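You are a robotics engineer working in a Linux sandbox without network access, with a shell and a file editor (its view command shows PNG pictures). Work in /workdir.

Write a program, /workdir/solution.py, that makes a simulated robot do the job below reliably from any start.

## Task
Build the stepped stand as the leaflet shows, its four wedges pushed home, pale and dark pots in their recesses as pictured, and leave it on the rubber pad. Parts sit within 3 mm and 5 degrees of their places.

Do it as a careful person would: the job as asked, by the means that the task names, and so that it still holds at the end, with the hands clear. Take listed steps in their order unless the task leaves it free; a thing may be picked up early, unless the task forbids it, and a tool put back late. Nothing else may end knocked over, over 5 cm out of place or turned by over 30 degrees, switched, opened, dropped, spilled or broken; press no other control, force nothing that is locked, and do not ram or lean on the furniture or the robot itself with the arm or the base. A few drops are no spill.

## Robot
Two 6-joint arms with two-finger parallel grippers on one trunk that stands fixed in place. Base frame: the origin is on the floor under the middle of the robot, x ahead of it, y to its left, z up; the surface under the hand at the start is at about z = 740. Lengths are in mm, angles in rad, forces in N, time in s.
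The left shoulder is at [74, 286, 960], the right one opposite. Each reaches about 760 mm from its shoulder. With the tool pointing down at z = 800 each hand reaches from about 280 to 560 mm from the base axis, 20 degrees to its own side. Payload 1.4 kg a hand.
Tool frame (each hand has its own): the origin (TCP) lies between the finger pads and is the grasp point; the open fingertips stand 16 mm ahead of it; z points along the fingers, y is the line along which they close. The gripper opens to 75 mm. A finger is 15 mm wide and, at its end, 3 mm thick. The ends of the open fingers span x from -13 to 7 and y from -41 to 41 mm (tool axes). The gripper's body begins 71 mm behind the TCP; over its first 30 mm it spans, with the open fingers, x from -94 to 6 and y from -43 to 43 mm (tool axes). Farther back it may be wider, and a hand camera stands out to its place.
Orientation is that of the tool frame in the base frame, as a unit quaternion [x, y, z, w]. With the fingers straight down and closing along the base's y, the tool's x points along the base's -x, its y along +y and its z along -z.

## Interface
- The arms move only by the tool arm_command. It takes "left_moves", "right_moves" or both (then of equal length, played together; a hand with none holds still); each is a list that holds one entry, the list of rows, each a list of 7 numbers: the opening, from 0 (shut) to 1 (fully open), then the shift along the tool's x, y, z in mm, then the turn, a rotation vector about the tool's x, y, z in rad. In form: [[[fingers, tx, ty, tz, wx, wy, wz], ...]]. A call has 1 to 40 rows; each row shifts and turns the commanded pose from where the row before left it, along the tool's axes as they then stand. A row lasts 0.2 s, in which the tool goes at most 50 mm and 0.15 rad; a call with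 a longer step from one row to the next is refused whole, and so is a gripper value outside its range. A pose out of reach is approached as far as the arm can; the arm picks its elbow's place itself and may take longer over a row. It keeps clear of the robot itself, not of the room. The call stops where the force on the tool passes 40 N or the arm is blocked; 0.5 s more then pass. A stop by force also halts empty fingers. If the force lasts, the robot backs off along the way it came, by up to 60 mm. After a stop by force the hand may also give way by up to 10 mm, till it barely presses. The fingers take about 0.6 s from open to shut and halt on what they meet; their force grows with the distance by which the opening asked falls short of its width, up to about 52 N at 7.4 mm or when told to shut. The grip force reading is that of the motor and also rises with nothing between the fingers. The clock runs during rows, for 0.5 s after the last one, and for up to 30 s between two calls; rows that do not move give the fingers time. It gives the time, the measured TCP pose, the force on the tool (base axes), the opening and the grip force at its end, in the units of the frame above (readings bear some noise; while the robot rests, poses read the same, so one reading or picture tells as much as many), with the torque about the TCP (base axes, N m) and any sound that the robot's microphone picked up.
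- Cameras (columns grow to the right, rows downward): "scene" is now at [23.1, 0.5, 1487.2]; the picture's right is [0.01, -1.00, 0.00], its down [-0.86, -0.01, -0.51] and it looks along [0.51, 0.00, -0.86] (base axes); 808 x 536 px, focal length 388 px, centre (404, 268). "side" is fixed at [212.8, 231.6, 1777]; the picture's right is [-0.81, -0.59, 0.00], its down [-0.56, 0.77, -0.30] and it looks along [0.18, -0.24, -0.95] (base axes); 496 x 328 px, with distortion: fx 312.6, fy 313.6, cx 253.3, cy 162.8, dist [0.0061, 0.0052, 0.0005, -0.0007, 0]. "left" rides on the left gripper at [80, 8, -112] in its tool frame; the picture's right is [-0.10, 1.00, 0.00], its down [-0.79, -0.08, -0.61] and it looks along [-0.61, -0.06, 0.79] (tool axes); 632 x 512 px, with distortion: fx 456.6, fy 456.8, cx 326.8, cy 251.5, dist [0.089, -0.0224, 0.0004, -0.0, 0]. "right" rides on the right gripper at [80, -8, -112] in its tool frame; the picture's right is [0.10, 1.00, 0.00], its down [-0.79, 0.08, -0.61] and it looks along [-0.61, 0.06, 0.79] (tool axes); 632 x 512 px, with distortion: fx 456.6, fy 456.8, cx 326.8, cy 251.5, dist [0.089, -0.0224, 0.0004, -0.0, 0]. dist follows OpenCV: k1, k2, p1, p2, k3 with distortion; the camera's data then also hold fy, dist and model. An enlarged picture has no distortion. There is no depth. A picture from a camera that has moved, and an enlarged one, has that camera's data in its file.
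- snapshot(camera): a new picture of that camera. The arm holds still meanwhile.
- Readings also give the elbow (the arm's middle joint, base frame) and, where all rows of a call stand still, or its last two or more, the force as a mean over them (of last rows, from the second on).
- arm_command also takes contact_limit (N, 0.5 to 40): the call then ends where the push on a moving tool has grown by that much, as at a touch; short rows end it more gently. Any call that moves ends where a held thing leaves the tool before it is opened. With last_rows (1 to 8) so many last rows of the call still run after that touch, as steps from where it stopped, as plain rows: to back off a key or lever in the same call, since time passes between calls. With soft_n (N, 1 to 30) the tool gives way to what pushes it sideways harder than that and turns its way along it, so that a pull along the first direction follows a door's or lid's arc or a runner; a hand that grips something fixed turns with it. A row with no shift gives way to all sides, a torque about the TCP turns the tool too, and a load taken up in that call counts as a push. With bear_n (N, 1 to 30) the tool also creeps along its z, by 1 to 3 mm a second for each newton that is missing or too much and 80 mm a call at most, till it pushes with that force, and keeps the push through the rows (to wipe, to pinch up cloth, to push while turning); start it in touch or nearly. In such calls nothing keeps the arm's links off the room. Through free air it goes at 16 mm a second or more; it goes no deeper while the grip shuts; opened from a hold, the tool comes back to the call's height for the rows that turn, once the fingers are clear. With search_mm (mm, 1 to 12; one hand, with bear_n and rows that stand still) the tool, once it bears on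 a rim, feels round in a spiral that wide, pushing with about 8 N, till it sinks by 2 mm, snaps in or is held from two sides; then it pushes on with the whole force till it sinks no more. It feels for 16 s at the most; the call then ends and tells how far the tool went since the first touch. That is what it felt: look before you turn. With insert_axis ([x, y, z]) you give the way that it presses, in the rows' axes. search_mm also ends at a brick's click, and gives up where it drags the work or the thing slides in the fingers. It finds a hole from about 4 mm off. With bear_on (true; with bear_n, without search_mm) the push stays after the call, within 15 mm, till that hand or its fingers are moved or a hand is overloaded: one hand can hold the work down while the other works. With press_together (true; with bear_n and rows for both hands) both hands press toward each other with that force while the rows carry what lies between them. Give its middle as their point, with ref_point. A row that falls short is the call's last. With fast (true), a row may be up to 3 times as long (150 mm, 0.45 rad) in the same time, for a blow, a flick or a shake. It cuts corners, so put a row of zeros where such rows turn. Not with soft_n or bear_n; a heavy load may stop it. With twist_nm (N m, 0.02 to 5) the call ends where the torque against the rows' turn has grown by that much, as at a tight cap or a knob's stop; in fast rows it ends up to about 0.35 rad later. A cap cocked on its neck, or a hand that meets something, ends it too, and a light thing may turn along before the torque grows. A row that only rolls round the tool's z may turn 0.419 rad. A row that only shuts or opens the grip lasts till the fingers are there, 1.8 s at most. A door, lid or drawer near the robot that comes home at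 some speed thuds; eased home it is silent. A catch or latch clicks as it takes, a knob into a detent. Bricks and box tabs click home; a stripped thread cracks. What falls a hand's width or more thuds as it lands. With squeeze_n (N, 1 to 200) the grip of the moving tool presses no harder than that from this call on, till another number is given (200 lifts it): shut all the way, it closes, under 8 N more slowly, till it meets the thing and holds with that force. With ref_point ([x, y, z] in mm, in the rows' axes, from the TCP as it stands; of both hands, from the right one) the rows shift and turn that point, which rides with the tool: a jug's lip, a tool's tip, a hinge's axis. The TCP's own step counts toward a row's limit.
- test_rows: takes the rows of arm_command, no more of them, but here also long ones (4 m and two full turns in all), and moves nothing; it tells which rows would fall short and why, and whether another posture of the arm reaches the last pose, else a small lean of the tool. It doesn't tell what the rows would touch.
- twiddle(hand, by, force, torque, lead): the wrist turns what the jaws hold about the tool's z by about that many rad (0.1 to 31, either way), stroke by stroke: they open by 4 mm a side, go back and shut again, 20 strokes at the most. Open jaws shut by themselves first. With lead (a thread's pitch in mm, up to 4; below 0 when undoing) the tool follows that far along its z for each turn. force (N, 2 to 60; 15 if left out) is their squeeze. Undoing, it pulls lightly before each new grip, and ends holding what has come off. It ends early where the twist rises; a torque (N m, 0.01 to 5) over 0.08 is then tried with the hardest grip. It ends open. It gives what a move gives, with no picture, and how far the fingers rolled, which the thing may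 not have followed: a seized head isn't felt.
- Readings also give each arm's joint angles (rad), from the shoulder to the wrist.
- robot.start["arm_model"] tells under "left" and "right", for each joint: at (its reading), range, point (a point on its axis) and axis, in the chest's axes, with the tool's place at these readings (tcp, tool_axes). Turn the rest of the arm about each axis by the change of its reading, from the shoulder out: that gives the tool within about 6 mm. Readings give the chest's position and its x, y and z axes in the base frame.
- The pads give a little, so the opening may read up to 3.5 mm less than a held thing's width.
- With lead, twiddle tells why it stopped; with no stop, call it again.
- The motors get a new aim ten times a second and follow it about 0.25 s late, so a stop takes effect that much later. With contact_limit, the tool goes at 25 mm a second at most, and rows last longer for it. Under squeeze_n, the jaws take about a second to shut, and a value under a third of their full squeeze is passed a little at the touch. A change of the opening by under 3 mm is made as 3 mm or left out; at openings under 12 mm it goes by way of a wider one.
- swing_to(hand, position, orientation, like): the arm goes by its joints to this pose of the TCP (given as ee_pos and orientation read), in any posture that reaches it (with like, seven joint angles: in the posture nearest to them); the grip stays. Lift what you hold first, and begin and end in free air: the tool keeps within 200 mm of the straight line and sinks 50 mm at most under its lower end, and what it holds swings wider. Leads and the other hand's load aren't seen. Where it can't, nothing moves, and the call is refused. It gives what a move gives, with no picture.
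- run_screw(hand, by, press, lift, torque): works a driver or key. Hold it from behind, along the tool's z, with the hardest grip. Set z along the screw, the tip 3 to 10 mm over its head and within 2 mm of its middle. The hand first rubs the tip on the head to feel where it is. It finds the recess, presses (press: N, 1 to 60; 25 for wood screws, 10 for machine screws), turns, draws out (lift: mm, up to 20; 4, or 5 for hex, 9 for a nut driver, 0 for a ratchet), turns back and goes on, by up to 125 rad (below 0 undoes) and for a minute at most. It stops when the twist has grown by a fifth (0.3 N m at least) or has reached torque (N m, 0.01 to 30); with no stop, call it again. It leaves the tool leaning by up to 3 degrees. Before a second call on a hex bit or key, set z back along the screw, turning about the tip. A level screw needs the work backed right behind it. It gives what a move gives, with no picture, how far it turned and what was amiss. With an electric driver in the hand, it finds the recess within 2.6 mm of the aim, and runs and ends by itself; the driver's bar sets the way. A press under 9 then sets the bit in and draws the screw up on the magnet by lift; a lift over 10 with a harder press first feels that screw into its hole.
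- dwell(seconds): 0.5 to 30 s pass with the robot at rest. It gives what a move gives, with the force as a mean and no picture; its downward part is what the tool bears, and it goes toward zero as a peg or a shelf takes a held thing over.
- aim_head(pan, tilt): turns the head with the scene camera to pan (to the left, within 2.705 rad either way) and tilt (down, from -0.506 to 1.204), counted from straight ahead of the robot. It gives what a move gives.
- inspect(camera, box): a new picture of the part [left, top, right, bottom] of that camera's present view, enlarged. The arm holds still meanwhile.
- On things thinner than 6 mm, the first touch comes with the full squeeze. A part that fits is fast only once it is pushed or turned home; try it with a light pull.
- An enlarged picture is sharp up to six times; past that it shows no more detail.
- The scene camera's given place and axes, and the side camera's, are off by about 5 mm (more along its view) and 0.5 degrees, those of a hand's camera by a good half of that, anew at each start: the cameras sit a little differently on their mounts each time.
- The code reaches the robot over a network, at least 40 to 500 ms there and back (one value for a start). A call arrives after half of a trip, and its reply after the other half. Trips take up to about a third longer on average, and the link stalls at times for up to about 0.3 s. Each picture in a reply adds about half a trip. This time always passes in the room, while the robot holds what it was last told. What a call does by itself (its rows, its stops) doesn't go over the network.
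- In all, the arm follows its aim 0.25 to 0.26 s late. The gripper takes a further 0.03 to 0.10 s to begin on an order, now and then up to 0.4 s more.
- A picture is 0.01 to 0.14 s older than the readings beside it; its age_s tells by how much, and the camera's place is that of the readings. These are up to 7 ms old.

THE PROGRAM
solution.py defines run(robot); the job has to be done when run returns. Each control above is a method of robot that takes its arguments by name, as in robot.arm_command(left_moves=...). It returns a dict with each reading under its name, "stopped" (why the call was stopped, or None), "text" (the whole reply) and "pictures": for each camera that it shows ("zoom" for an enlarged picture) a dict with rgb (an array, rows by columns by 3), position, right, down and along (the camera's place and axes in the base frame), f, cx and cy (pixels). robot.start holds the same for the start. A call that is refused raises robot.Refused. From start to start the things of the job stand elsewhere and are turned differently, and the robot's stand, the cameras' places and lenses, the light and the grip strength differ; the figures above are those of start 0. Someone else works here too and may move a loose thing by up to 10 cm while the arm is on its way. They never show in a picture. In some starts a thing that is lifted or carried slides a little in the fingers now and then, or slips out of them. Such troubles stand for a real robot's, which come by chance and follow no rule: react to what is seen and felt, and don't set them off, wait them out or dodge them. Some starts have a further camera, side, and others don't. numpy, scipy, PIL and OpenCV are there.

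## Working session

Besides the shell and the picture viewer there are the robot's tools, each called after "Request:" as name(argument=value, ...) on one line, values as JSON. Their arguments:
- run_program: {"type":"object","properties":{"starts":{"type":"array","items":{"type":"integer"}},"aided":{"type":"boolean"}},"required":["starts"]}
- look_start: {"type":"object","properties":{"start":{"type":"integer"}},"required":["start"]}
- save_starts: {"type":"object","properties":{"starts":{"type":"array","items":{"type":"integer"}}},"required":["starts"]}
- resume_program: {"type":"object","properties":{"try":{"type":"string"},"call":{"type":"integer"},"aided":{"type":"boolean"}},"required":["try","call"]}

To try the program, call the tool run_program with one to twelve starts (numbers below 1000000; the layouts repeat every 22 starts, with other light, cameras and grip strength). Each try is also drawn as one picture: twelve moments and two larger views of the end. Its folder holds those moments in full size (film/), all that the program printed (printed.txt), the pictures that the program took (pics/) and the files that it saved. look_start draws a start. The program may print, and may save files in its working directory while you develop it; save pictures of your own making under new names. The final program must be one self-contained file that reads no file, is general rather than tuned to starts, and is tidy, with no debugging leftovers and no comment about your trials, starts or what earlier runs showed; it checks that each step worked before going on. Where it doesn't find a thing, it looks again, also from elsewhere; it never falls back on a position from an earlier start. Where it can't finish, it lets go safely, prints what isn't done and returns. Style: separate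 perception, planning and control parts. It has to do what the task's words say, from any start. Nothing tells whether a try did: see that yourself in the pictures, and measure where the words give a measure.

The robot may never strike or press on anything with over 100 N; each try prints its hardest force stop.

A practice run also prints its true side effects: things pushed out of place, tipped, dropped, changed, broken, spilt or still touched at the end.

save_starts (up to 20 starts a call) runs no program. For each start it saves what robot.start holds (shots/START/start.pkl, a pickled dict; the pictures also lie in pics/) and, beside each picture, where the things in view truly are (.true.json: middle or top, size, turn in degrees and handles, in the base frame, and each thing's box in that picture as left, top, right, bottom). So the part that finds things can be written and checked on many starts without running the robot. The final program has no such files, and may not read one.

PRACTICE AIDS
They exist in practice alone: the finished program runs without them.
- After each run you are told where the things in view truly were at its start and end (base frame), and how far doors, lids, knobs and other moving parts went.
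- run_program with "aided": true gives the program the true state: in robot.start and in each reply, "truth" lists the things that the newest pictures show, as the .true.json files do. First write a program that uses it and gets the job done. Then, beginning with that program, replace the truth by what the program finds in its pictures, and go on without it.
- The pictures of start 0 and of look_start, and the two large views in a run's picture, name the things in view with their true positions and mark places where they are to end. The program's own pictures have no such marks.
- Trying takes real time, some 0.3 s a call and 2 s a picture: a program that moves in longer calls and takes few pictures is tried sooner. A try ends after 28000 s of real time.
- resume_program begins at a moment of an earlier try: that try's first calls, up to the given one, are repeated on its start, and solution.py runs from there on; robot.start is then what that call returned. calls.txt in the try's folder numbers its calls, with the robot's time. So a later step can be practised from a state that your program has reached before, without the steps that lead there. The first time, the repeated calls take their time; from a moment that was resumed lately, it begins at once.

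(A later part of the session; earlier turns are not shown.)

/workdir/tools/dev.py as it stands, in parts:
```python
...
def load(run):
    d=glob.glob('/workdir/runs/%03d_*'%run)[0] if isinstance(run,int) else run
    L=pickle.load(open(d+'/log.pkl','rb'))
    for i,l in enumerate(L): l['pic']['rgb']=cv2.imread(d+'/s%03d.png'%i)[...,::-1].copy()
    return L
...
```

```bash
cd /workdir && cat src/g_plan.py src/h_arm.py src/i_hands.py src/j_job.py
```

```text
# ---------------------------------------------------------------- planning: clearance, grasps and routes

def hand_pose(point, front, lean=0.0, tip=0.0):
    """The tool at a point, its camera behind it as seen along the level direction front. Its fingers lean to the
    front by lean and, across that, to the left by tip (degrees)."""
    front = unit(front)
    level = np.array([-front, np.cross(Z, front), -Z]).T
    return pose(point, rot(front * math.radians(tip)) @ level @ rot(Y * -math.radians(lean)))


def finger_poses(opening):
    return [(shape, pose(Y * side * opening / 2)) for shape, side in zip(FINGERS, (1, -1))]


def separation(a, b, b_in_a, enough):
    """The distance between two shapes, or enough if it is more."""
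    for solid, points in ((a, apply(b_in_a, b.outline)), (b, apply(inv(b_in_a), a.outline))):
        points = points[((points > solid.low - enough) & (points < solid.high + enough)).all(1)]
        if len(points):
            enough = min(enough, solid.distance(points).min())
    return enough


def overlap(a, b):
    return -separation(a.shape.hull, b.shape.hull, inv(a.T) @ b.T, 0.0)


class Obstacles:
    """Some bodies, as they stand now, to keep clear of."""

    def __init__(self, bodies):
        self.solids = [(b.shape.hull, inv(b.T)) for b in bodies]
        corners = np.array([b.at(b.shape.corners) for b in bodies]).reshape(-1, 8, 3)
        self.low, self.high = corners.min(1), corners.max(1)

    def clearance(self, solids, enough):
        """The least distance from some solids (shape, pose, extra berth), or enough if it is more."""
        for shape, T, berth in solids:
            corners, reach = apply(T, shape.corners), enough + berth
            near = ((self.low < corners.max(0) + reach) & (self.high > corners.min(0) - reach)).all(1)
            for i in np.flatnonzero(near):
                other, back = self.solids[i]
                enough = separation(other, shape.hull, back @ T, enough + berth) - berth
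                if enough <= 0:
                    return enough
        return enough


class Planner:
    """Judges poses of one arm, with what it holds, against all else in the room."""

    SLACK = 0.04

    def __init__(self, arm, world, others, ignore=(), opening=None):
        self.arm = arm
        self.opening = max(arm.opening, arm.order) if opening is None else opening
        self.load = [(b.shape, inv(arm.tool.T) @ b.T) for b in world.parts if arm.tool in b.chain() and b not in ignore]
        bodies = world.things() + world.fences + [b for other in others for b in other.bodies()]
        self.obstacles = Obstacles([b for b in bodies if b not in ignore and arm.tool not in b.chain()])

    def clearance(self, T, enough):
        """How far the arm keeps from everything with the tool at this pose; below 0 if it can't be there."""
        if self.arm.slack(T) < self.SLACK:
            return -99.0
        solids = self.arm.solids(T, self.opening) + [(shape, T @ local, 0) for shape, local in self.load]
        return self.obstacles.clearance(solids, enough)

    def _passable(self, A, B, margin):
        d, w = gap(A, B)
        n = 2 + int(np.linalg.norm(d) / 12 + np.linalg.norm(w) / 0.07)
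        for s in sorted(np.arange(1, n) / n, key=lambda s: abs(s - 0.5)):
            T = between(A, B, s)
            if self.clearance(T, margin(T)) < margin(T) - 0.01:
                return False
        return True

    def _waypoints(self, A, B, count):
        rng = np.random.default_rng(count)
        points = [shifted(T, Z * up) for T in (A, B) for up in (25, 50, 90, 140, 200)]
        qa, qb = self.arm.posture(A), self.arm.posture(B)
        for _ in range(count):
            s = np.clip(rng.uniform(-0.25, 1.25), 0, 1)
            R = rot(Y * -rng.uniform(0, 0.5) * (rng.random() < 0.3)) @ self.arm.kin.forward(qa + s * (qb - qa))[:3, :3]
            p = between(A, B, s)[:3, 3] + rng.normal(0, 0.3 * count ** 0.5 * 15, 3) * (1, 1, 0) + Z * rng.uniform(0, 240)
            points.append(pose(p, R))
        return points

    def route(self, B, room=12.0):
        """Waypoints of a short free way from where the tool is to a pose."""
        A = self.arm.tool.T
        if self.arm.slack(B) < 0:
            raise Trouble("a place is out of reach")
        ends = [(T[:3, 3], min(room, self.clearance(T, room)) - 1.5) for T in (A, B)]

        def margin(T):
            return min(room, *(have + 0.12 * np.linalg.norm(T[:3, 3] - p) for p, have in ends))

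        if self._passable(A, B, margin):
            return [B]
        for count in (60, 250):
            nodes = [A, B] + [T for T in self._waypoints(A, B, count) if self.clearance(T, margin(T)) >= margin(T) - 0.01]
            places, turns = np.array([T[:3, 3] for T in nodes]), np.array([T[:3, :3].ravel() for T in nodes])
            cost = 25 + cdist(places, places) + 50 * cdist(turns, turns)
            free = set()
            for _ in range(6 * count):
                distance, before = dijkstra(cost, indices=1, return_predecessors=True)
                if not np.isfinite(distance[0]):
                    break
                path = [0]
                while path[-1] != 1:
                    path.append(before[path[-1]])
                for i, j in zip(path, path[1:]):
                    if (i, j) not in free and not self._passable(nodes[i], nodes[j], margin):
                        cost[i, j] = cost[j, i] = np.inf
                        break
                    free.add((i, j))
                else:
                    return [nodes[i] for i in path[1:]]
        if room > 6:
            return self.route(B, room / 2)
        raise Trouble("no free way for the %s arm" % self.arm.side)


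# ---------------------------------------------------------------- control

class Slipped(Trouble):
    """What a hand held has left it."""


class Rig:
    """The link to the robot; every reply brings both arms up to date."""

    def __init__(self, robot):
        self.robot = robot
        self.arms = self.left, self.right = Arm(self, "left"), Arm(self, "right")

    def call(self, name, **arguments):
        reply = getattr(self.robot, name)(**arguments)
        for arm in self.arms:
            arm.take_in(reply)
        return reply

    def picture(self, camera, box=None):
        reply = self.robot.snapshot(camera=camera) if box is None else self.robot.inspect(camera=camera, box=box)
        return next(iter(reply["pictures"].values()))


class Arm:
    """One arm. Poses given to it and told by it are true poses in the room, not readings."""

    STROKE = 75.0

    def __init__(self, rig, side):
        start = rig.robot.start
        self.rig, self.side, self.sign = rig, side, 1 if side == "left" else -1
        self.kin = Kinematics(start["arm_model"][side], np.array(start["chest position"]))
        self.calibration = Calibration(self.kin, self.kin.inverse(hand_pose((400, 150 * self.sign, 820), X)))
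        self.tool = Body("hand", palm_shape(self.sign), np.eye(4))
        self.fingers = [Body("finger", shape, np.eye(4), self.tool) for shape in FINGERS]
        self.link_solids = link_solids(self.kin)
        self.links = [Body("link", shape, T) for shape, T in self.link_solids]
        self.held = None
        self.take_in(start)
        self.camera = Body("camera", None, inv(self.read) @ camera_pose(start["pictures"][side]), self.tool,
                           spread((3, 3, 5), 0.35))
        self.aim, self.order = self.read, min(self.opening, self.STROKE)
        self.lead, self.sense, self.friction = np.zeros(6), np.zeros(6), np.array([2.5, 3.5, 2, 2.5, 3, 3.5]) / 1000

    def take_in(self, reply):
        self.q = np.array(reply[self.side + "_joint angles"])[[0, 1, 3, 4, 5, 6]]
        told = pose(reply[self.side + "_ee_pos"], Rotation.from_quat(reply[self.side + "_orientation"]).as_matrix())
        self.read = between(told, self.kin.forward(self.q), 0.5)
        self.opening = reply[self.side + "_opening"]
        self.force = np.array(reply[self.side + "_ft_force"])
        self.calibration.follow(self.q, self.read)
        self.refresh()

    def refresh(self):
        self.tool.T = self.calibration.true_pose()
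        for finger, (_, T) in zip(self.fingers, finger_poses(self.opening)):
            finger.local = T
        for link, frame, (_, T) in zip(self.links, self.kin.frames(self.q)[1:], self.link_solids):
            link.T = frame @ T

    def bodies(self):
        return [self.tool] + self.fingers + self.links

    def posture(self, T):
        return self.calibration.posture_for(T)

    def slack(self, T):
        return self.kin.slack(self.posture(T))

    def solids(self, T, opening):
        """The shapes of the hand and the links, their poses and their berths, if the tool were at this pose."""
        frames = self.kin.frames(self.posture(T))[1:]
        return [(shape, T @ local, 0) for shape, local in finger_poses(opening)] + [(self.tool.shape, T, 4)] \
            + [(shape, frame @ local, 8) for frame, (shape, local) in zip(frames, self.link_solids)]

    def _send(self, aims, **options):
        """Plays rows through the given aims."""
        rows = []
        for aim in aims:
            d, w = gap(self.aim, aim)
            n = 1 + int(max(np.linalg.norm(d) / 48, np.linalg.norm(w) / 0.145))
            for i in range(n):
                step = inv(between(self.aim, aim, i / n)) @ between(self.aim, aim, (i + 1) / n)
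                rows.append([self.order / self.STROKE, *map(float, step[:3, 3]), *map(float, rotvec(step))])
            self.aim = aim
        for i in range(0, len(rows), 40):
            reply = self.rig.call("arm_command", **{self.side + "_moves": [rows[i:i + 40]]}, **options)
            if reply["stopped"]:
                self.aim, self.lead = self.read, np.zeros(6)
                break
        if self.held and self.opening < self.grip_width - 3:
            raise Slipped("the %s slipped" % self.held.name)
        return reply["stopped"]

    def play(self, poses, **options):
        """Sends the tool through poses, one to a row; tells why it was stopped, if it was."""
        postures = [self.posture(T) for T in poses]
        if any(q is None for q in postures):
            raise Trouble("a place is out of reach")
        aims = []
        for before, q in zip([self.q] + postures, postures):
            self.sense = np.clip(self.sense + (q - before) / 0.003, -1, 1)
            aims.append(self.kin.forward(q + self.lead + self.friction * self.sense))
        return self._send(aims, **options)

    def glide(self, waypoints, pace=1.0):
        """Goes along straight lines through the waypoints, gently at their ends."""
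        poses, A = [], self.tool.T
        for B in waypoints:
            d, w = gap(A, B)
            n = math.ceil(max(np.linalg.norm(d) / 26, np.linalg.norm(w) / 0.085) / pace + 0.6)
            poses += [between(A, B, 0.5 - 0.5 * math.cos(math.pi * i / n)) for i in range(1, n + 1)]
            A = B
        stopped = self.play(poses + [A] * 2)
        if stopped:
            raise Trouble("the %s arm was stopped: %s" % (self.side, stopped))

    def settle(self, T, within=0.8, point=(0, 0, 0), tries=4):
        """Works off what friction and load leave between the tool, at a point of it, and a pose."""
        for _ in range(tries):
            if np.linalg.norm(apply(T, point) - self.tool.at(point)) < within \
                    and np.linalg.norm(gap(self.tool.T, T)[1]) < 0.012 * within:
                return
            miss = np.linalg.lstsq(self.kin.jacobian(self.q) * [[1], [1], [1], [120], [120], [120]],
                                   np.concatenate(gap(self.tool.T, T)) * [1, 1, 1, 120, 120, 120], rcond=0.02)[0]
            self.lead = np.clip(self.lead + 0.7 * miss, -0.05, 0.05)
            self.play([T] * 3)

    def move(self, T, within=0.8, point=(0, 0, 0), pace=0.5):
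        self.glide([T], pace)
        self.settle(T, within, point)

    def set_fingers(self, width):
        self.order = float(np.clip(width, 0, self.STROKE))
        self._send([self.aim])

    def relax(self):
        """Lets the tool stop pressing on anything."""
        self.sense = np.zeros(6)
        self.play([self.tool.T] * 2)


# ---------------------------------------------------------------- control: taking, carrying and letting go

PINCH = np.array([-1.0, 0.0, 11.0])
HOVER = 45.0


class Grasp:
    """A pose of the tool in a part's frame: the fingertips pinch over a point and reach down to its level."""

    def __init__(self, point, front, width, lean, tip=0.0, merit=0.0, spare=14.0):
        T = hand_pose((0, 0, 0), front, lean, tip)
        self.width, self.opening, self.merit = width, min(width + spare, Arm.STROKE), merit
        self.axis, self.point = np.cross(Z, unit(front)), np.asarray(point, float)
        lowest = min(apply(T @ local, shape.solids[0])[:, 2].min() for shape, local in finger_poses(self.opening))
        self.T = shifted(T, self.point - (*apply(T, PINCH)[:2], lowest))


class Hands:
    """Moves of the arms that are planned round the room and checked by the cameras."""

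    def __init__(self, rig, world, eyes):
        self.rig, self.world, self.eyes = rig, world, eyes

    def planner(self, arm, ignore=(), opening=None):
        return Planner(arm, self.world, [a for a in self.rig.arms if a is not arm], ignore, opening)

    def travel(self, arm, T, ignore=()):
        route = self.planner(arm, ignore).route(T)
        arm.lead = 0.5 * arm.lead
        arm.glide(route, 0.8 if arm.held else 1.0)

    def rest_pose(self, arm):
        if arm.sign > 0:
            return hand_pose((300, 400, 1000), X, 15)
        return hand_pose((290, self.world.pad.T[1, 3] - 350, 1015), X, 15)

    def park(self, arm):
        if np.linalg.norm(gap(arm.tool.T, self.rest_pose(arm))[0]) > 30:
            self.travel(arm, self.rest_pose(arm))

    def choose(self, arm, part, grasps, later=(), ignore=()):
        """The best grasp that can be taken where the part is and kept at its later poses, or None."""
        now, then = self.planner(arm, ignore), self.planner(arm, [part, *ignore])
        best, top = None, -np.inf
        for grasp in sorted(grasps, key=lambda g: -g.merit):
            now.opening = then.opening = grasp.opening
            tests = [(now, shifted(part.T @ grasp.T, Z * up)) for up in (4, HOVER)] + [(then, T @ grasp.T) for T in later]
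            slack = min(arm.slack(T) for _, T in tests)
            score = grasp.merit + 60 * min(slack, 0.25)
            if slack < 0.06 or score + 15 <= top:
                continue
            room = 5.0
            for planner, T in tests:
                room = planner.clearance(T, room) if room > 0.5 else room
            if room > 0.5 and score + 3 * room > top:
                best, top = grasp, score + 3 * room
        return best

    def take(self, arm, part, grasp, doubt=ON_TABLE):
        """Closes the fingers on a part, after finding it again from close by."""
        arm.order = grasp.opening
        self.travel(arm, shifted(part.T @ grasp.T, Z * HOVER))
        part.doubt = doubt
        if not self.eyes.look(arm, [part]):
            raise Missing(part)
        arm.move(shifted(part.T @ grasp.T, Z * 16), 1.5)
        part.doubt = part.doubt + 0.1 * doubt
        if not self.eyes.look(arm, [part]):
            raise Missing(part)
        arm.move(shifted(part.T @ grasp.T, Z * 2.5), 1.5)
        arm.move(part.T @ grasp.T, 0.9, PINCH)
        arm.set_fingers(0)
        if not grasp.width - 4.5 < arm.opening < grasp.width + 3:
            arm.set_fingers(grasp.opening)
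            arm.glide([shifted(arm.tool.T, Z * HOVER)], 0.5)
            raise Missing(part)
        arm.held, arm.grip_width, arm.grasp = part, arm.opening, grasp
        part.attach(arm.tool)
        across = part.local[:3, :3] @ grasp.axis
        part.local = turned(part.local, np.cross(across, Y * np.sign(across[1])), PINCH)
        part.local = shifted(part.local, -Y * apply(part.local, grasp.point)[1])
        part.doubt = spread(0.4, 0.6)

    def loosen(self, arm, amount=1.0):
        """Allows for the held part having slid or turned between the fingers."""
        part = arm.held
        lever = np.block([[np.eye(3), skew(apply(inv(part.local), PINCH))], [np.zeros((3, 3)), np.eye(3)]])
        lever = lever @ block_diag(*[part.local[:3, :3].T] * 2)
        part.doubt = part.doubt + amount ** 2 * lever @ spread((2, 0.3, 2), (0.7, 2.5, 0.7)) @ lever.T

    def measure(self, arm, others=(), scene=None, amount=1.0):
        """Finds the held part in the hand, and other bodies with it."""
        for wider in (amount, 3.0):
            self.loosen(arm, wider)
            if self.eyes.look(arm, [arm.held, *others], scene=scene):
                return
        raise Trouble("the %s can't be made out in the hand" % arm.held.name)

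    def tool_for(self, arm, T):
        """The pose of the tool that gives the held part this pose."""
        return T @ inv(arm.held.local)

    def bring(self, arm, T, point=(0, 0, 0), within=0.8):
        """Takes the held part straight to a pose, most exactly at a point of it."""
        arm.move(self.tool_for(arm, T), within, apply(arm.held.local, point))

    def let_go(self, arm, parent=None, way=Z * HOVER):
        part = arm.held
        arm.relax()
        part.attach(parent)
        arm.held = None
        arm.set_fingers(arm.grasp.opening)
        arm.glide([shifted(arm.tool.T, way)], 0.5)


class Missing(Trouble):
    """A part is not where it was last seen."""

    def __init__(self, part):
        super().__init__("the %s is not where it was" % part.name)
        self.part = part


# ---------------------------------------------------------------- the job

def board_grasps():
    return [Grasp((x, 0, 88), X, 12, lean, merit=-0.15 * abs(lean - 30) - 0.2 * abs(x - 28), spare=18)
            for x in (18, 28, 38) for lean in range(15, 60, 5)]


def stretcher_grasps():
    return [Grasp((0, y, -4.5), -Y, 32, lean, tip, merit=-0.15 * abs(lean - 30) - 0.1 * abs(y) - 1.5 * abs(tip))
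            for y in (0, 15, 30) for lean in range(15, 50, 5) for tip in (0, 3, 6, 9)]


class Job:
    def __init__(self, robot):
        self.rig, self.world = Rig(robot), World()
        self.eyes = Eyes(self.rig, self.world)
        self.hands = Hands(self.rig, self.world, self.eyes)
        self.left, self.right = self.rig.arms

    def survey(self):
        eyes, world = self.eyes, self.world
        for arm, y in ((self.left, 400), (self.right, -360)):
            arm.glide([hand_pose((*arm.tool.T[:2, 3], 1025), X, 10), hand_pose((300, y, 1015), X, 15)])
        eyes.face((380, -50))
        pads = eyes.search([eyes.wide], (150, -350), (650, 250), "pad", PAD, pose(Z * PAD_Z), range(-20, 21), least=0.4)
        if not pads:
            raise Trouble("the pad is not to be seen")
        world.set_pad(pads[0].T)
        for arm in self.rig.arms:
            pictures = []
            arm.glide([hand_pose((400, 330 if arm.sign > 0 else world.pad.T[1, 3] - 300, 1050), X, 62)])
            for opening in (75, 41, 14):
                arm.set_fingers(opening)
                pictures.append((self.rig.picture(arm.side), arm.opening))
            eyes.calibrate_hand(arm, pictures)
            arm.glide([self.hands.rest_pose(arm)])
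        centre = world.pad.T[:2, 3]
        eyes.face(centre)
        low, high = centre + (-170, -450), centre + (340, 450)
        views = [eyes.wide] + eyes.tiles(low, high)
        eyes.calibrate_head(views)
        near, half = range(-12, 13, 2), range(-90, 90, 2)
        for name, shape, z, turns, count in (("board", BOARD, 745, near, 2), ("shelf", SHELF, TABLE_Z, half, 3),
                                             ("stretcher", STRETCHER, TABLE_Z + 6, half, 2), ("sign", SIGN, 745, near, 1),
                                             ("pot", POT, TABLE_Z, range(-45, 45, 5), 6)):
            world.parts += eyes.search(views, low, high, name, shape, pose(Z * z), turns, count)
        eyes.calibrate_head(views)
        world.fixtures += eyes.search(views, centre + (150, -300), centre + (400, 300), "leaflet", LEAFLET,
                                      pose(Z * TABLE_Z), range(-20, 21), least=0.3)
        first, second = sorted(world.of(BOARD), key=lambda b: -b.T[1, 3])
        self.boards = first, second
        rack = Body("rack", RACK, shifted(between(first.T, second.T, 0.5), -5 * Z), doubt=ON_TABLE)
        holder = Body("sign holder", SIGN_HOLDER, shifted(world.of(SIGN)[0].T, -5 * Z), doubt=ON_TABLE)
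        world.fixtures += [rack, holder]
        eyes.fit(views, [rack, holder], [rack, holder]).keep()
        self.stand = Body("stand", None, world.pad.T @ pose((-10, -18, 0)))

    def warm_up(self):
        """Lets each hand see the table from a few sides, which tells its arm's errors."""
        pad = self.world.pad
        for arm, looks in ((self.left, (((-20, 220, 130), X, 10), ((20, 200, 110), -Y, 25))),
                           (self.right, (((0, -130, 250), X, 15), ((0, -80, 200), X, 30)))):
            for point, front, lean in looks:
                self.hands.travel(arm, hand_pose(pad.at(point), front, lean))
                self.eyes.look(arm)
            if arm is self.left:
                self.hands.park(arm)

    def stand_board(self, arm, board, T):
        hands = self.hands
        hands.take(arm, board, hands.choose(arm, board, board_grasps(), [T]), spread((2, 1, 0.1), (2, 0.1, 0.5)))
        arm.glide([shifted(arm.tool.T, Z * 30)], 0.4)
        hands.measure(arm)
        hands.travel(arm, hands.tool_for(arm, shifted(T, Z * 14)))
        hands.measure(arm, scene=board.at(BOARD.corners))
        hands.bring(arm, shifted(T, Z * 3))
        arm.glide([hands.tool_for(arm, shifted(T, -Z * 7))], 0.1)

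    def first_board(self):
        self.stand_board(self.right, self.boards[0], self.stand.T @ pose(-Y * BOARD_Y))

    def stretcher(self, part, x):
        hands, arm, board = self.hands, self.left, self.boards[0]
        tip = -Y * TENON_END

        def place(depth, up=0.0, tilt=3.0):
            """The stretcher with its end so deep in the mortise, its far end drooping."""
            floor = np.array([x, 6, MORTISE_Z - 7])
            return board.T @ pose(floor + Z * up, rot(X * -math.radians(tilt))) @ pose((0, TENON_END - depth, 6))

        grasp = hands.choose(arm, part, stretcher_grasps(), [place(-20), place(44)])
        hands.take(arm, part, grasp)
        arm.glide([shifted(arm.tool.T, Z * 25)], 0.4)
        hands.measure(arm)
        hands.travel(arm, hands.tool_for(arm, place(-20, 4)))
        for depth, amount in ((-4, 1.0), (-3, 0.2)):
            board.doubt = board.doubt + spread(0.7, 0.3)
            hands.measure(arm, [board], np.vstack([board.at(BOARD.corners), part.at(STRETCHER.corners)]), amount)
            hands.bring(arm, place(depth, 3), tip)
        arm.play([hands.tool_for(arm, place(d, up)) for d, up in
                  ((-1, 3), (1, 3), (3, 3), (4, 2), (5, 1), (6, 0), (7, -1), (8, -2), (9, -1), (11, 0), (13, 0.5), (15, 0.5))])
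        self.note("entered", apply(inv(board.T), part.at(tip)), arm.force)
        arm.glide([hands.tool_for(arm, place(47, 0.3))], 0.15)
        self.note("home", apply(inv(board.T), part.at(tip)), arm.force)
        arm.glide([hands.tool_for(arm, place(47, 0, 5.8))], 0.15)
        board.doubt = board.doubt + spread(0.7, 0.3)
        hands.measure(arm, [board], np.vstack([board.at(BOARD.corners), part.at(STRETCHER.corners)]))
        self.note("lowered", apply(inv(board.T), part.at(tip)), arm.force)
        hands.let_go(arm)

    def stretchers(self):
        for part, x in zip(sorted(self.world.of(STRETCHER), key=lambda b: b.T[0, 3]), MORTISE_X[::-1]):
            self.stretcher(part, x)

    def second_board(self):
        hands, left, right = self.hands, self.left, self.right
        first, second = self.boards
        stretchers = sorted(self.world.of(STRETCHER), key=lambda b: b.T[0, 3])
        upright = spread((1, 1, 0.2), (1.5, 0.1, 0.5))
        hands.let_go(right)
        hands.park(left)
        self.stand_board(right, second, self.stand.T @ pose(Y * (TENON_END + 15)))
        hands.let_go(right)
        hands.take(right, first, hands.choose(right, first, board_grasps()), upright)
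        hands.take(left, second, hands.choose(left, second, board_grasps(), [self.stand.T @ pose(Y * BOARD_Y)]), upright)
        for part in stretchers:
            part.doubt = spread(1, (1, 0.5, 1))
        self.eyes.check(stretchers)
        start = first.T
        for tilt in (4, 7, 10):
            T = turned(start, start[:3, 0] * math.radians(tilt), apply(start, -6 * Y))
            right.glide([hands.tool_for(right, shifted(T, -4 * Z))], 0.15)
            for part in stretchers:
                part.doubt = spread((1, 2, 3), (2, 0.5, 0.7))
            hands.measure(right, stretchers, corners_of(stretchers))
            self.note("tilt", np.degrees(rotvec(first.T)), first.T[:3, 3], *[p.at(Y * TENON_END) for p in stretchers],
                      *[np.degrees(rotvec(inv(first.T) @ p.T)) for p in stretchers])

        def place(depth, up=0.0):
            a, b = (p.at(Y * TENON_END) for p in stretchers)
            along = unit(b - a)
            out = unit(np.cross(Z, along))
            R = np.array([along, out, np.cross(along, out)]).T
            return pose((a + b) / 2 + Z * up, R) @ pose((-np.mean(MORTISE_X), 6 - depth, -MORTISE_Z))

        middle = (np.mean(MORTISE_X), 0, MORTISE_Z)
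        for depth, amount in ((-5, 1.0), (-3, 0.3)):
            for part in stretchers:
                part.doubt = part.doubt + spread(0.5, 0.2)
            hands.measure(left, stretchers, corners_of(stretchers), amount)
            hands.bring(left, place(depth, 2.5), middle)
        self.note("aligned", *[apply(inv(second.T), p.at(Y * TENON_END)) for p in stretchers])
        left.play([hands.tool_for(left, place(d, up)) for d, up in
                   ((-1, 3), (1, 3), (3, 3), (4, 2), (5, 1), (6, 0), (6, -1), (7, -2), (7, -3), (8, -4), (8, -5), (9, -3), (11, -1), (13, 0), (15, 0), (15, 0))])
        self.note("entered", *[apply(inv(second.T), p.at(Y * TENON_END)) for p in stretchers])
        left.glide([hands.tool_for(left, place(26))], 0.15)
        end = place(44)
        right.glide([hands.tool_for(right, shifted(start, -4 * Z))], 0.15)
        left.glide([hands.tool_for(left, start @ pose((0, 2 * BOARD_Y - 7, 0.5)))], 0.15)
        self.note("home", apply(inv(first.T), second.T[:3, 3]))
        hands.let_go(left)
        hands.let_go(right)
        frame = list(self.boards) + stretchers
        for part, T in zip(stretchers, MORTISE_X):
            part.T = start @ pose((T, BOARD_Y, MORTISE_Z - 1))
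        for part in frame:
            part.doubt = spread((1.5, 2, 0.7), 1.0)
        self.eyes.look(right, frame)
        hands.park(left)
        hands.park(right)
        self.eyes.check(frame)
        for part in frame[1:]:
            self.note(part.name, P6(inv(first.T) @ part.T))

    def note(self, *values):
        pass

    def run(self):
        self.survey()
        self.warm_up()
        self.first_board()
        self.stretchers()
        self.second_board()


def run(robot):
    Job(robot).run()
```

```bash
cd /workdir && cat exp/debug.py tools/build.sh tools/dev.py tools/scene.py tools/mont.py tools/u2.py tools/k1.py tools/u7.py; ls runs; ls runs/017_start6 | head -30
```

```text
# ======== development harness ========
import time, traceback, pickle
np.set_printoptions(precision=1, suppress=True, linewidth=200)
_log = open("log.txt", "w"); _n = dict(call=0, fit=0, t=0.0)
def LOG(*a):
    _log.write("[%d %.0fs] " % (_n["call"], _n["t"]) + " ".join(("%.2f" % v if isinstance(v, float) else str(v)) for v in a) + "\n"); _log.flush()
def P6(T): return "%s %s" % (T[:3, 3], np.degrees(rotvec(T)))
Job.note = lambda self, *a: LOG("NOTE", *a)
_moves, _aims = [], {}
_goal = {}
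_play = Arm.play
def play(self, poses, **k):
    _goal[self.side] = poses[-1]
    return _play(self, poses, **k)
Arm.play = play
_send = Arm._send
def send(self, aims, **k):
    _aims[self.side] = [self.kin.inverse(T) for T in aims]
    return _send(self, aims, **k)
Arm._send = send
_call = Rig.call
def call(self, name, **kw):
    r = _call(self, name, **kw); _n["call"] += 1; _n["t"] = r["t"]
    extra = [l for l in r["text"].split("\n") if l and not l.startswith(("t:", "left_", "right_", "chest", "head", "left joints", "right joints"))]
    if name == "arm_command":
        for a in self.arms:
            if a.side + "_moves" in kw:
                _moves.append(dict(side=a.side, q=a.q, held=a.held and a.held.name, aims=_aims.get(a.side), n=_n["call"], F=a.force, goal=a.side in _goal and a.posture(_goal[a.side]), lead=a.lead, sense=a.sense, miss=a.side in _goal and gap(a.tool.T, _goal[a.side])[0]))
                LOG(" ", a.side[0], len(kw[a.side + "_moves"][0]), "at", a.tool.T[:3, 3], "miss", (gap(a.tool.T, _goal[a.side])[0] if a.side in _goal else ""), "F", a.force, "o", a.opening, *extra)
    else: LOG(name, *extra)
    return r
Rig.call = call
_pic = Rig.picture
def picture(self, *a, **k):
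    _n["call"] += 1
    return _pic(self, *a, **k)
Rig.picture = picture
def _draw(fit, view):
    im = np.clip(255 * (view.rgb[..., ::-1] / 255.) ** (1 / 1.3), 0, 255).astype(np.uint8).copy(); k = 0
    for t in fit.traces:
        v = fit.votes[k:k + len(t)]; k += len(t)
        if t.view is not view: continue
        for p, s in zip(view.project(t.body.at(t.local))[0], v):
            c = (0, 255, 0) if s > 0.5 else (0, 255, 255) if s > 0.2 else (0, 0, 255)
            cv2.circle(im, tuple(int(x) for x in np.rint(p * 16)), 14, c, -1, cv2.LINE_AA, 4)
    return im
_solve = Fit.solve
def solve(self):
    t0 = time.process_time(); _solve(self); _n["fit"] += 1
    LOG("  fit %d %.1fs" % (_n["fit"], time.process_time() - t0), " ".join("%d/%.2f" % self.support(view=v) for v in self.views[:3]), "|",
        "; ".join("%s %d/%.2f d%s %s" % (b.name, *self.support(b), d[:3], np.degrees(d[3:])) for b, d in list(zip(self.free, self.state.reshape(-1, 6)))[:4]))
    if len(self.views) <= 3 and self.traces:
        for i, v in enumerate(self.views): cv2.imwrite("f%03d_%d.jpg" % (_n["fit"], i), _draw(self, v), [cv2.IMWRITE_JPEG_QUALITY, 88])
    return self
Fit.solve = solve
def _trace(cls, name):
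    f = getattr(cls, name)
    def g(self, *a, **k):
        t0 = time.process_time()
        LOG(">", name, *[getattr(v, "name", getattr(v, "side", "")) for v in a])
        r = f(self, *a, **k)
        if name == "choose": LOG("  chose", r and (r.point, "lean %.0f" % np.degrees(np.arccos(-r.T[2, 2])), "merit %.1f" % r.merit), "%.1fs" % (time.process_time() - t0))
        if name == "route": LOG("  route", [np.round(T[:3, 3]).tolist() for T in r], "%.1fs" % (time.process_time() - t0))
        return r
    setattr(cls, name, g)
for _c, _names in ((Job, [n for n, f in vars(Job).items() if callable(f) and not isinstance(f, staticmethod) and n not in ("note", "__init__")]), (Hands, ("choose", "take", "let_go")), (Planner, ("route",))):
    for _m in _names: _trace(_c, _m)
_Job_init = Job.__init__
def _init(self, robot):
    _Job_init(self, robot); _n["job"] = self
Job.__init__ = _init
_run = run
def run(robot):
    try: _run(robot)
    except BaseException:
        LOG('\n'.join(l for l in traceback.format_exc().split('\n') if l.strip(' ~^') and ' in g' not in l and 'f(self, *a' not in l)); print(traceback.format_exc().strip().split('\n')[-1][-200:])
    for b in _n["job"].world.things(): LOG("END", b.name, P6(b.T))
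    pickle.dump(_moves, open("moves.pkl", "wb"))
    LOG("cpu %.0f" % time.process_time())
#!/bin/sh
# build.sh [dev [extra files]] : solution.py from src (with the development harness if "dev")
cd /workdir
if [ "$1" = dev ]; then shift; cat src/*.py exp/debug.py "$@" > solution.py; else cat src/*.py > solution.py; fi
python3 -m py_compile solution.py && rm -rf __pycache__
import glob, pickle, time, json, sys
for _f in sorted(glob.glob('/workdir/src/*.py')): exec(compile(open(_f).read(), _f, 'exec'))
from mont import mont
np.set_printoptions(precision=2, suppress=True, linewidth=200)
def camT(p):
    R=np.array([p['right'],p['down'],p['along']]).T
    u,_,vt=np.linalg.svd(R); return pose(p['position'],u@vt)
def load(run):
    d=glob.glob('/workdir/runs/%03d_*'%run)[0] if isinstance(run,int) else run
    L=pickle.load(open(d+'/log.pkl','rb'))
    for i,l in enumerate(L): l['pic']['rgb']=cv2.imread(d+'/s%03d.png'%i)[...,::-1].copy()
    return L
def draw(fit, view, scale=1.0, gain=1.3):
    im=np.clip(255*(view.rgb[...,::-1]/255.)**(1/gain),0,255).astype(np.uint8)
    im=cv2.resize(im,None,fx=scale,fy=scale,interpolation=cv2.INTER_CUBIC); k=0
    for t in fit.traces:
        v=fit.votes[k:k+len(t)]; k+=len(t)
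        if t.view is not view: continue
        for p,s in zip(view.project(t.body.at(t.local))[0],v):
            c=(0,255,0) if s>0.5 else (0,255,255) if s>0.2 else (0,0,255)
            cv2.circle(im,tuple(np.rint(((p+.5)*scale-.5)*16).astype(int)),16,c,-1,cv2.LINE_AA,4)
    return im
def show(b):
    T=b.T; return '%s %s %s'%(b.name,np.round(T[:3,3],2),np.round(np.degrees(rotvec(T)),2))
from dev import *
def read_pose(r, h): return pose(r[h + "_ee_pos"], Rotation.from_quat(r[h + "_orientation"]).as_matrix())
def truth_scene(start):
    th=json.load(open('/workdir/shots/%d/pics/000_scene.true.json'%(start%22)))['things']
    P=pose(th[0]['top']); S=dict(pad=[Body('pad',PAD,P)],table=[Body('table',TABLE,P)],shelf=[],stretcher=[],board=[],pot=[],wedge=[])
    flat=spread((.5,.5,0.01),(0.01,0.01,0.5))
    for t in th[1:]:
        n=t['name']; c=np.array(t['centre']); y=np.radians(t['yaw'])
        if 'shelf' in n: S['shelf'].append(Body(n,SHELF,pose((*c[:2],740),rot(Z*(y+np.pi/2))),doubt=flat))
        if 'stretcher' in n: S['stretcher'].append(Body(n,STRETCHER,pose((*c[:2],746),rot(Z*(y+np.pi/2))),doubt=flat))
        if 'board' in n: S['board'].append(Body(n,BOARD,pose((*c[:2],745),rot(Z*y)),doubt=spread((.5,.5,.05),(.3,.01,.2))))
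        if 'pot' in n: S['pot'].append(Body(n,POT,pose((*c[:2],740),rot(Z*y)),doubt=flat))
    p=P[:3,3]
    S['wedge']=[Body('wedge',WEDGE,pose((p[0]+155,p[1]+y,745)),doubt=spread((1,.5,.05),(1,1,1))) for y in (-259,-293,-327,-361)]
    S['fix']=[Body('rack',RACK,pose((p[0]-16,p[1]-205,740))),Body('wh',WEDGE_HOLDER,pose((p[0]+155,p[1]-310,740)))]
    S['room']=sum(S.values(),[])
    return S
import sys, cv2, numpy as np
def mont(ims, out, cols=2, scale=1.0, gain=1.0):
    ims=[cv2.imread(i) if isinstance(i,str) else i for i in ims]
    ims=[cv2.resize(i,None,fx=scale,fy=scale,interpolation=cv2.INTER_AREA if scale<1 else cv2.INTER_CUBIC) for i in ims]
    H=max(i.shape[0] for i in ims); W=max(i.shape[1] for i in ims)
    rows=(len(ims)+cols-1)//cols
    o=np.zeros((rows*H,cols*W,3),np.uint8)
    for k,i in enumerate(ims):
        o[k//cols*H:k//cols*H+i.shape[0],k%cols*W:k%cols*W+i.shape[1]]=i
    if gain!=1: o=np.clip(255*(o/255.)**(1/gain),0,255).astype(np.uint8)
    cv2.imwrite(out,o)
if __name__=="__main__":
    mont(sys.argv[5:],sys.argv[1],int(sys.argv[2]),float(sys.argv[3]),float(sys.argv[4]))
from scene import *
def runof(st): return [d for d in glob.glob('/workdir/runs/0*_start%d'%st) if d.split('/')[-1][:3] in ('006','007','011')][0]
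def report(name,c,truth,n):
    o=[]
    for s,T in c:
        d=min(np.linalg.norm(T[:2,3]-b.T[:2,3]) for b in truth) if truth else -1
        o.append('%.2f(%d)'%(s,d))
    return name+' '+' '.join(o[:n])+' | '+' '.join(o[n:n+2])
if __name__=='__main__':
  for st in map(int,sys.argv[1:]):
    L=load(runof(st)); S=truth_scene(st); t0=time.time()
    cam=Body('cam',None,camT(L[0]['pic']),None,spread((5,5,8),0.5))
    V=[View(l['pic'],cam) for l in L[:4]]
    c=Overhead(V[:1],(150,-350),(650,250)).candidates(PAD,pose((0,0,PAD_Z)),np.radians(np.arange(-10,10.1,1)),3,40)
    p=c[0][1][:2,3]; print(st,report('pad',c,S['pad'],1),np.round(np.degrees(yaw_of(c[0][1]))),'%.1f'%(time.time()-t0))
    left=Overhead(V,p+(-170,-50),p+(330,450)); right=Overhead(V,p+(-170,-450),p+(340,-100))
    full=np.radians(np.arange(0,180,2))
    print('  ',report('shelf',left.candidates(SHELF,pose((0,0,TABLE_Z)),full,6,25),S['shelf'],3),report('str',left.candidates(STRETCHER,pose((0,0,TABLE_Z+6)),full,6,20),S['stretcher'],2),'%.1f'%(time.time()-t0))
    print('  ',report('board',right.candidates(BOARD,pose((0,0,745)),np.radians(np.arange(-10,10.1,2)),4,20),S['board'],2),report('pot',right.candidates(POT,pose((0,0,TABLE_Z)),np.radians(np.arange(0,90,5)),8,30),S['pot'],6),report('wedge',right.candidates(WEDGE,pose((0,0,745)),np.radians([-10,0,10]),8,10),S['wedge'],4),'%.1f'%(time.time()-t0))
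import pickle
exec(open('/workdir/src/a_geom.py').read()+open('/workdir/src/b_kin.py').read()+open('/workdir/exp/lib0.py').read())
s=pickle.load(open('/workdir/shots/7/start.pkl','rb'))
K={h:Kinematics(s['arm_model'][h],np.array(s['chest position'])) for h in ('left','right')}
if __name__=='__main__':
  L=pickle.load(open('/workdir/runs/004_start7/log.pkl','rb'))
  for h in K:
    k=K[h]; print(k.wrist_in_tool,k.lengths,k.bend,k.signs,k.shoulder)
    for l in L[7:18]:
        if l['cam']!=h: continue
        T=read_pose(l['r'],h); q=np.array(l['r'][h+'_joint angles'])[[0,1,3,4,5,6]]
        d,w=gap(k.forward(q),T)
        print(np.round(k.inverse(T)-q,3),np.round(d,1),np.round(w,3))
from dev import *
for d in sys.argv[1:]:
  M=pickle.load(open(d+'/moves.pkl','rb'))
  for side in ('left','right'):
    m=[x for x in M if x['side']==side]; print(side)
    rows=[]
    for a,b in zip(m,m[1:]):
        A=np.array(b['aims']); 
        if len(A)<4 or b['held']: continue
        last=A[-1]-A[max(0,len(A)-6)] if len(A)>6 else A[-1]-np.array(a['aims'][-1])
        rows.append((last,A[-1]-b['q']))
    D=np.array([r[0] for r in rows]); L=np.array([r[1] for r in rows])*1e3
    for j in range(6):
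        p=D[:,j]>0.015; n=D[:,j]<-0.015
        print('  j%d  + %5.1f %4.1f (%d)   - %5.1f %4.1f (%d)'%(j+1,L[p,j].mean(),L[p,j].std(),p.sum(),L[n,j].mean(),L[n,j].std(),n.sum()))
002_start7
003_start7
004_start7
005_start7
006_start0
006_start1
006_start2
006_start4
006_start7
006_start8
007_start10
007_start11
007_start12
007_start3
007_start5
007_start6
007_start9
008_start7
009_start4
009_start7
010_start7
011_start13
011_start14
011_start15
011_start16
011_start17
011_start18
011_start19
012_start7
013_start6
014_start6
015_start6
016_start6
017_start6
calls.txt
f001_0.jpg
f002_0.jpg
f003_0.jpg
f004_0.jpg
f005_0.jpg
f006_0.jpg
f007_0.jpg
f028_0.jpg
f029_0.jpg
f030_0.jpg
f031_0.jpg
f032_0.jpg
f033_0.jpg
f034_0.jpg
f035_0.jpg
f035_1.jpg
f036_0.jpg
f037_0.jpg
f038_0.jpg
f039_0.jpg
f039_1.jpg
f040_0.jpg
f040_1.jpg
f041_0.jpg
f041_1.jpg
f042_0.jpg
f043_0.jpg
f044_0.jpg
f045_0.jpg
```

View /workdir/start0/pics/000_scene.png

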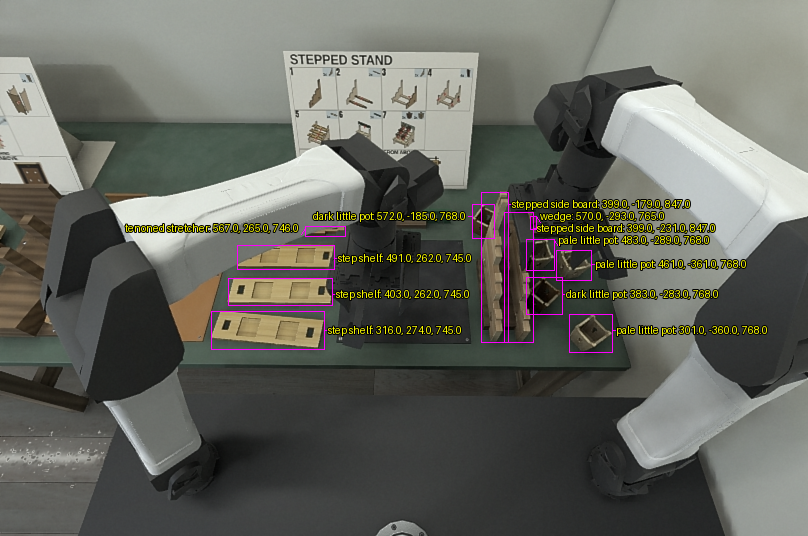

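```bash
cd /workdir && ls runs/017_start6 | grep -v '^f[0-9]' ; ls runs/017_start6/film; ls pics | head -40; grep END runs/017_start6/log.txt | cut -c1-150; cat shots/6/pics/000_scene.true.json | head -c 1500
```

```text
calls.txt
film
film.png
log.txt
moves.pkl
pics
printed.txt
solution.py
00_0s.png
01_15s.png
02_49s.png
03_66s.png
04_84s.png
05_105s.png
06_133s.png
07_157s.png
08_188s.png
09_227s.png
10_284s.png
11_324s.png
a.png
b.png
m0.png
m12.png
m18.png
m6.png
[212 324s] END pad [366.5   8.  744. ] [0.  0.  0.2]
[212 324s] END table [366.5   8.  744. ] [0.  0.  0.2]
[212 324s] END leaflet [634.  -12.1 740. ] [ 0.  -0.  -1.5]
[212 324s] END rack [ 352.4 -196.9  740. ] [-0.   0.   0.2]
[212 324s] END sign holder [541.9   8.8 740. ] [-0.  -0.   0.2]
[212 324s] END board [352.   73.9 746.5] [-0.1 -0.6  0.6]
[212 324s] END board [355.8 -98.7 744.1] [-0.  -0.2  0.7]
[212 324s] END shelf [246.6 268.6 740. ] [ 0.  -0.  -0.6]
[212 324s] END shelf [441.9 300.1 740. ] [ 0.  -0.  -6.1]
[212 324s] END shelf [352.9 268.4 740. ] [ 0.  -0.  -0.9]
[212 324s] END stretcher [289.5 -12.6 771.7] [-0.7 -0.5  0.5]
[212 324s] END stretcher [413.4 -11.  771.7] [-0.8 -1.3  0.6]
[212 324s] END sign [542.    8.7 745. ] [-0.  -0.   0.2]
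[212 324s] END pot [ 446.2 -294.2  740. ] [0.  0.  9.3]
[212 324s] END pot [ 264.2 -291.9  740. ] [  0.   -0.  -22.4]
[212 324s] END pot [ 360.6 -317.1  740. ] [-0.   0.  22.6]
[212 324s] END pot [ 615.6 -280.2  740. ] [-0.  -0.  18.4]
[212 324s] END pot [ 429.6 -392.4  740. ] [-0.   0.   1.8]
[212 324s] END pot [ 551.  -179.2  740. ] [ 0.  -0.  18.9]
{"time_s": 0.0, "things": [{"name": "rubber pad", "top": [365.0, 0.0, 744.0], "size": [270.0, 250.0], "yaw": -90.0}, {"name": "stepped side board", "centre": [349.0, -179.0, 847.0], "size": [211.0, 205.0, 12.0], "yaw": 0.0, "tilt": 90, "foot_top_z": [745.0, 950.0], "box": [471, 228, 496, 370]}, {"name": "stepped side board", "centre": [349.0, -231.0, 847.0], "size": [211.0, 205.0, 12.0], "yaw": 0.0, "tilt": 90, "foot_top_z": [745.0, 950.0], "box": [493, 228, 524, 370]}, {"name": "tenoned stretcher", "centre": [522.0, 248.0, 746.0], "size": [248.0, 32.0, 12.0], "yaw": -87.0, "tilt": 0, "foot_top_z": [740.0, 752.0], "box": [266, 251, 344, 268]}, {"name": "tenoned stretcher", "centre": [577.0, 299.0, 746.0], "size": [248.0, 32.0, 12.0], "yaw": -91.0, "tilt": 0, "foot_top_z": [740.0, 752.0]}, {"name": "wedge", "centre": [520.0, -259.0, 765.0], "size": [20.0, 7.0, 40.0], "yaw": 0.0, "tilt": 0, "foot_top_z": [745.0, 785.0], "box": [502, 246, 507, 258]}, {"name": "wedge", "centre": [520.0, -293.0, 765.0], "size": [20.0, 7.0, 40.0], "yaw": 0.0, "tilt": 0, "foot_top_z": [745.0, 785.0], "box": [516, 246, 522, 259]}, {"name": "wedge", "centre": [520.0, -327.0, 765.0], "size": [20.0, 7.0, 40.0], "yaw": 0.0, "tilt": 0, "foot_top_z": [745.0, 785.0], "box": [529, 246, 537, 258]}, {"name": "wedge", "centre": [520.0, -361.0, 765.0], "size": [20.0, 7.0, 40.0], "yaw": 0.0, "tilt": 0, "foot_top_z": [745.0, 785.0]}, {"name": "step shelf", "centre":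 [246.0, 261.0, 745.0], "size": [216.0, 58.0, 10.
```

View /workdir/runs/017_start6/film.png

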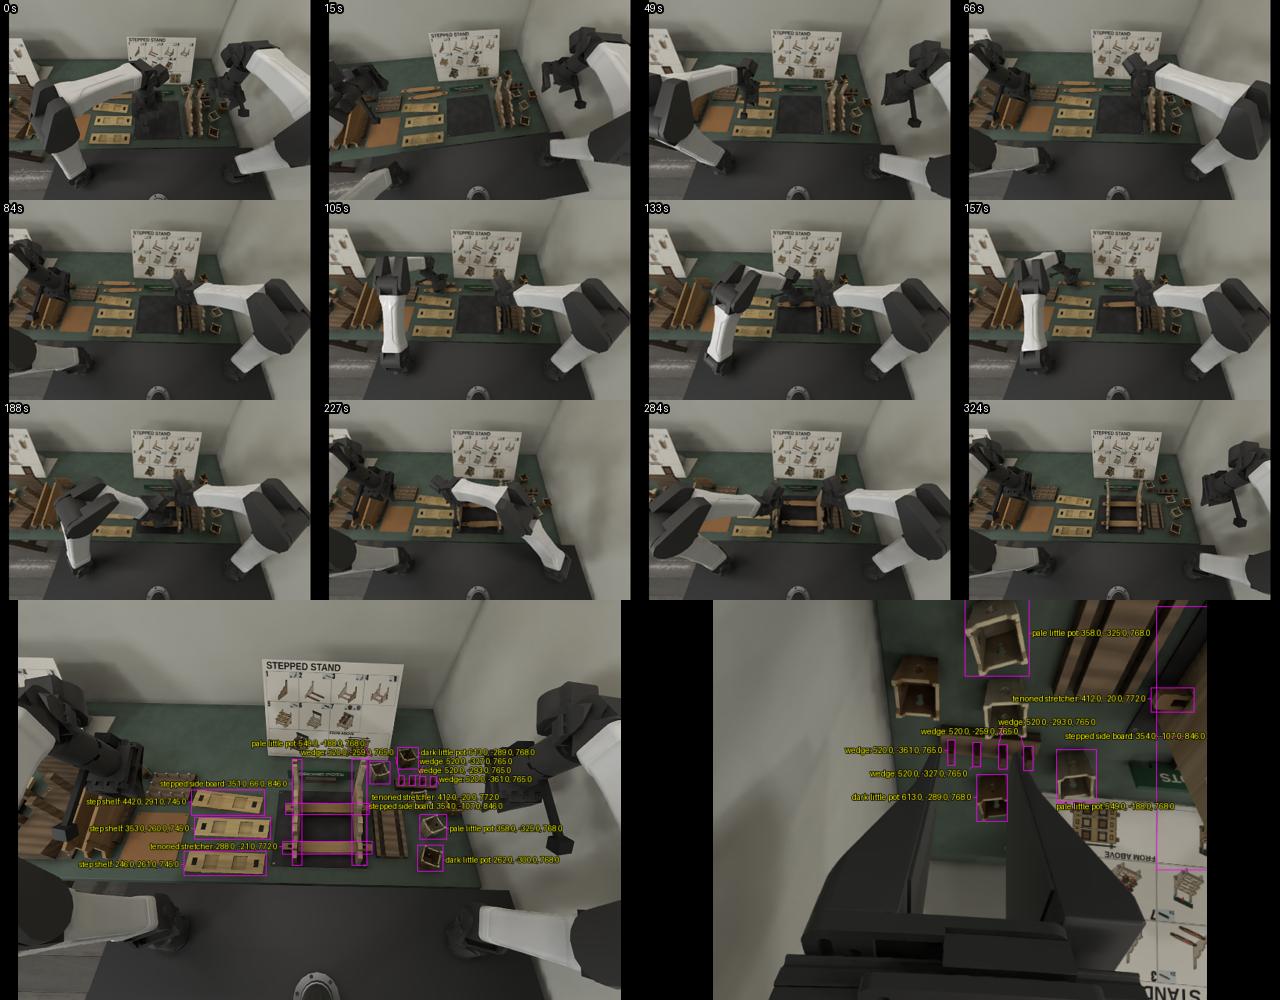

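```bash
cd /workdir && head -5 runs/017_start6/calls.txt | cut -c1-200; tail -3 runs/017_start6/calls.txt | cut -c1-200; cat tools/u3.py; python3 - <<'E'
import pickle,numpy as np
L=pickle.load(open('/workdir/tools/layouts.pkl','rb'))
print(type(L), list(L.keys()) if isinstance(L,dict) else len(L))
x=L[6]; print(type(x), {k:(len(v) if hasattr(v,'__len__') else v) for k,v in x.items()} if isinstance(x,dict) else x[:2])
s=pickle.load(open('/workdir/shots/7/start.pkl','rb')); print(s['arm_model']['left']['range'])
E
```

```text
1 4.8 s arm_command
2 7.5 s arm_command
3 8.8 s aim_head
4 8.9 s snapshot
5 12.6 s arm_command
210 320.7 s arm_command
211 324.2 s arm_command
212 324.4 s inspect
from u2 import *
out={}
for st in range(20):
    L=load(runof(st)); S=truth_scene(st)
    cam=Body('cam',None,camT(L[0]['pic']),None,spread((5,5,8),0.5))
    V=[View(l['pic'],cam) for l in L[:4]]
    seen=S['pad']+S['shelf']+S['board']+S['stretcher']
    f=Fit(V,seen,[cam],S['room']).solve()
    p=S['pad'][0].T[:2,3]
    left=Overhead(V,p+(-170,-50),p+(330,450)); right=Overhead(V,p+(-170,-450),p+(340,-100)); full=np.radians(np.arange(0,180,2))
    sh=left.candidates(SHELF,pose((0,0,TABLE_Z)),full,3,25); sr=left.candidates(STRETCHER,pose((0,0,TABLE_Z+6)),full,2,20); po=right.candidates(POT,pose((0,0,TABLE_Z)),np.radians(np.arange(0,90,5)),6,40)
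    # leaflet: white blob
    im=V[0].rgb.astype(float); g=im.min(2); m=(g>np.percentile(g,90)*0.95).astype(np.uint8)
    xs=np.arange(150,420,2.); ys=np.arange(-450,700,2.); G=np.stack(np.meshgrid(xs+p[0],ys+p[1],[740.],indexing='ij'),-1)[:,:,0]
    r=V[0].sample(V[0].rgb,V[0].project(G)[0]).astype(float); w=(r.min(2)>1.25*np.median(r[...,1]))&(r[...,0]>0.9*r[...,1])&(r[...,2]>0.8*r[...,0])
    w=cv2.morphologyEx(w.astype(np.uint8),cv2.MORPH_OPEN,np.ones((5,5),np.uint8)); n,lab,stt,_=cv2.connectedComponentsWithStats(w); k=1+stt[1:,4].argmax(); I,J=np.nonzero(lab==k); x0=xs[I.min()]; near=J[I<I.min()+8]
    out[st]=dict(p=p,cam=cam.local,sh=sh,sr=sr,po=po)
    fm=lambda c:' '.join('(%d,%d,%d%s)'%(*(T[:2,3]-p),np.degrees(wrap(yaw_of(T),np.pi/2)),'' if s>0.5 else '?') for s,T in sorted(c,key=lambda c:c[1][0,3]))
    print(st,p.astype(int),'leaf x%d y%d..%d'%(x0,ys[near.min()],ys[near.max()]),'sh',fm(sh),'sr',fm(sr),'\n     pots',fm(po))
pickle.dump(out,open('layouts.pkl','wb'))
<class 'dict'> [0, 1, 2, 3, 4, 5, 6, 7, 8, 9, 10, 11, 12, 13, 14, 15, 16, 17, 18, 19]
<class 'dict'> {'p': 2, 'cam': 4, 'sh': 3, 'sr': 2, 'po': 6}
[[-2.58309, 3.01942], [-1.53589, 2.05949], [0.0, 0.0], [0.03491, 3.05433], [-1.53589, 1.53589], [0.03491, 3.10669], [-2.05949, 2.05949]]
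```

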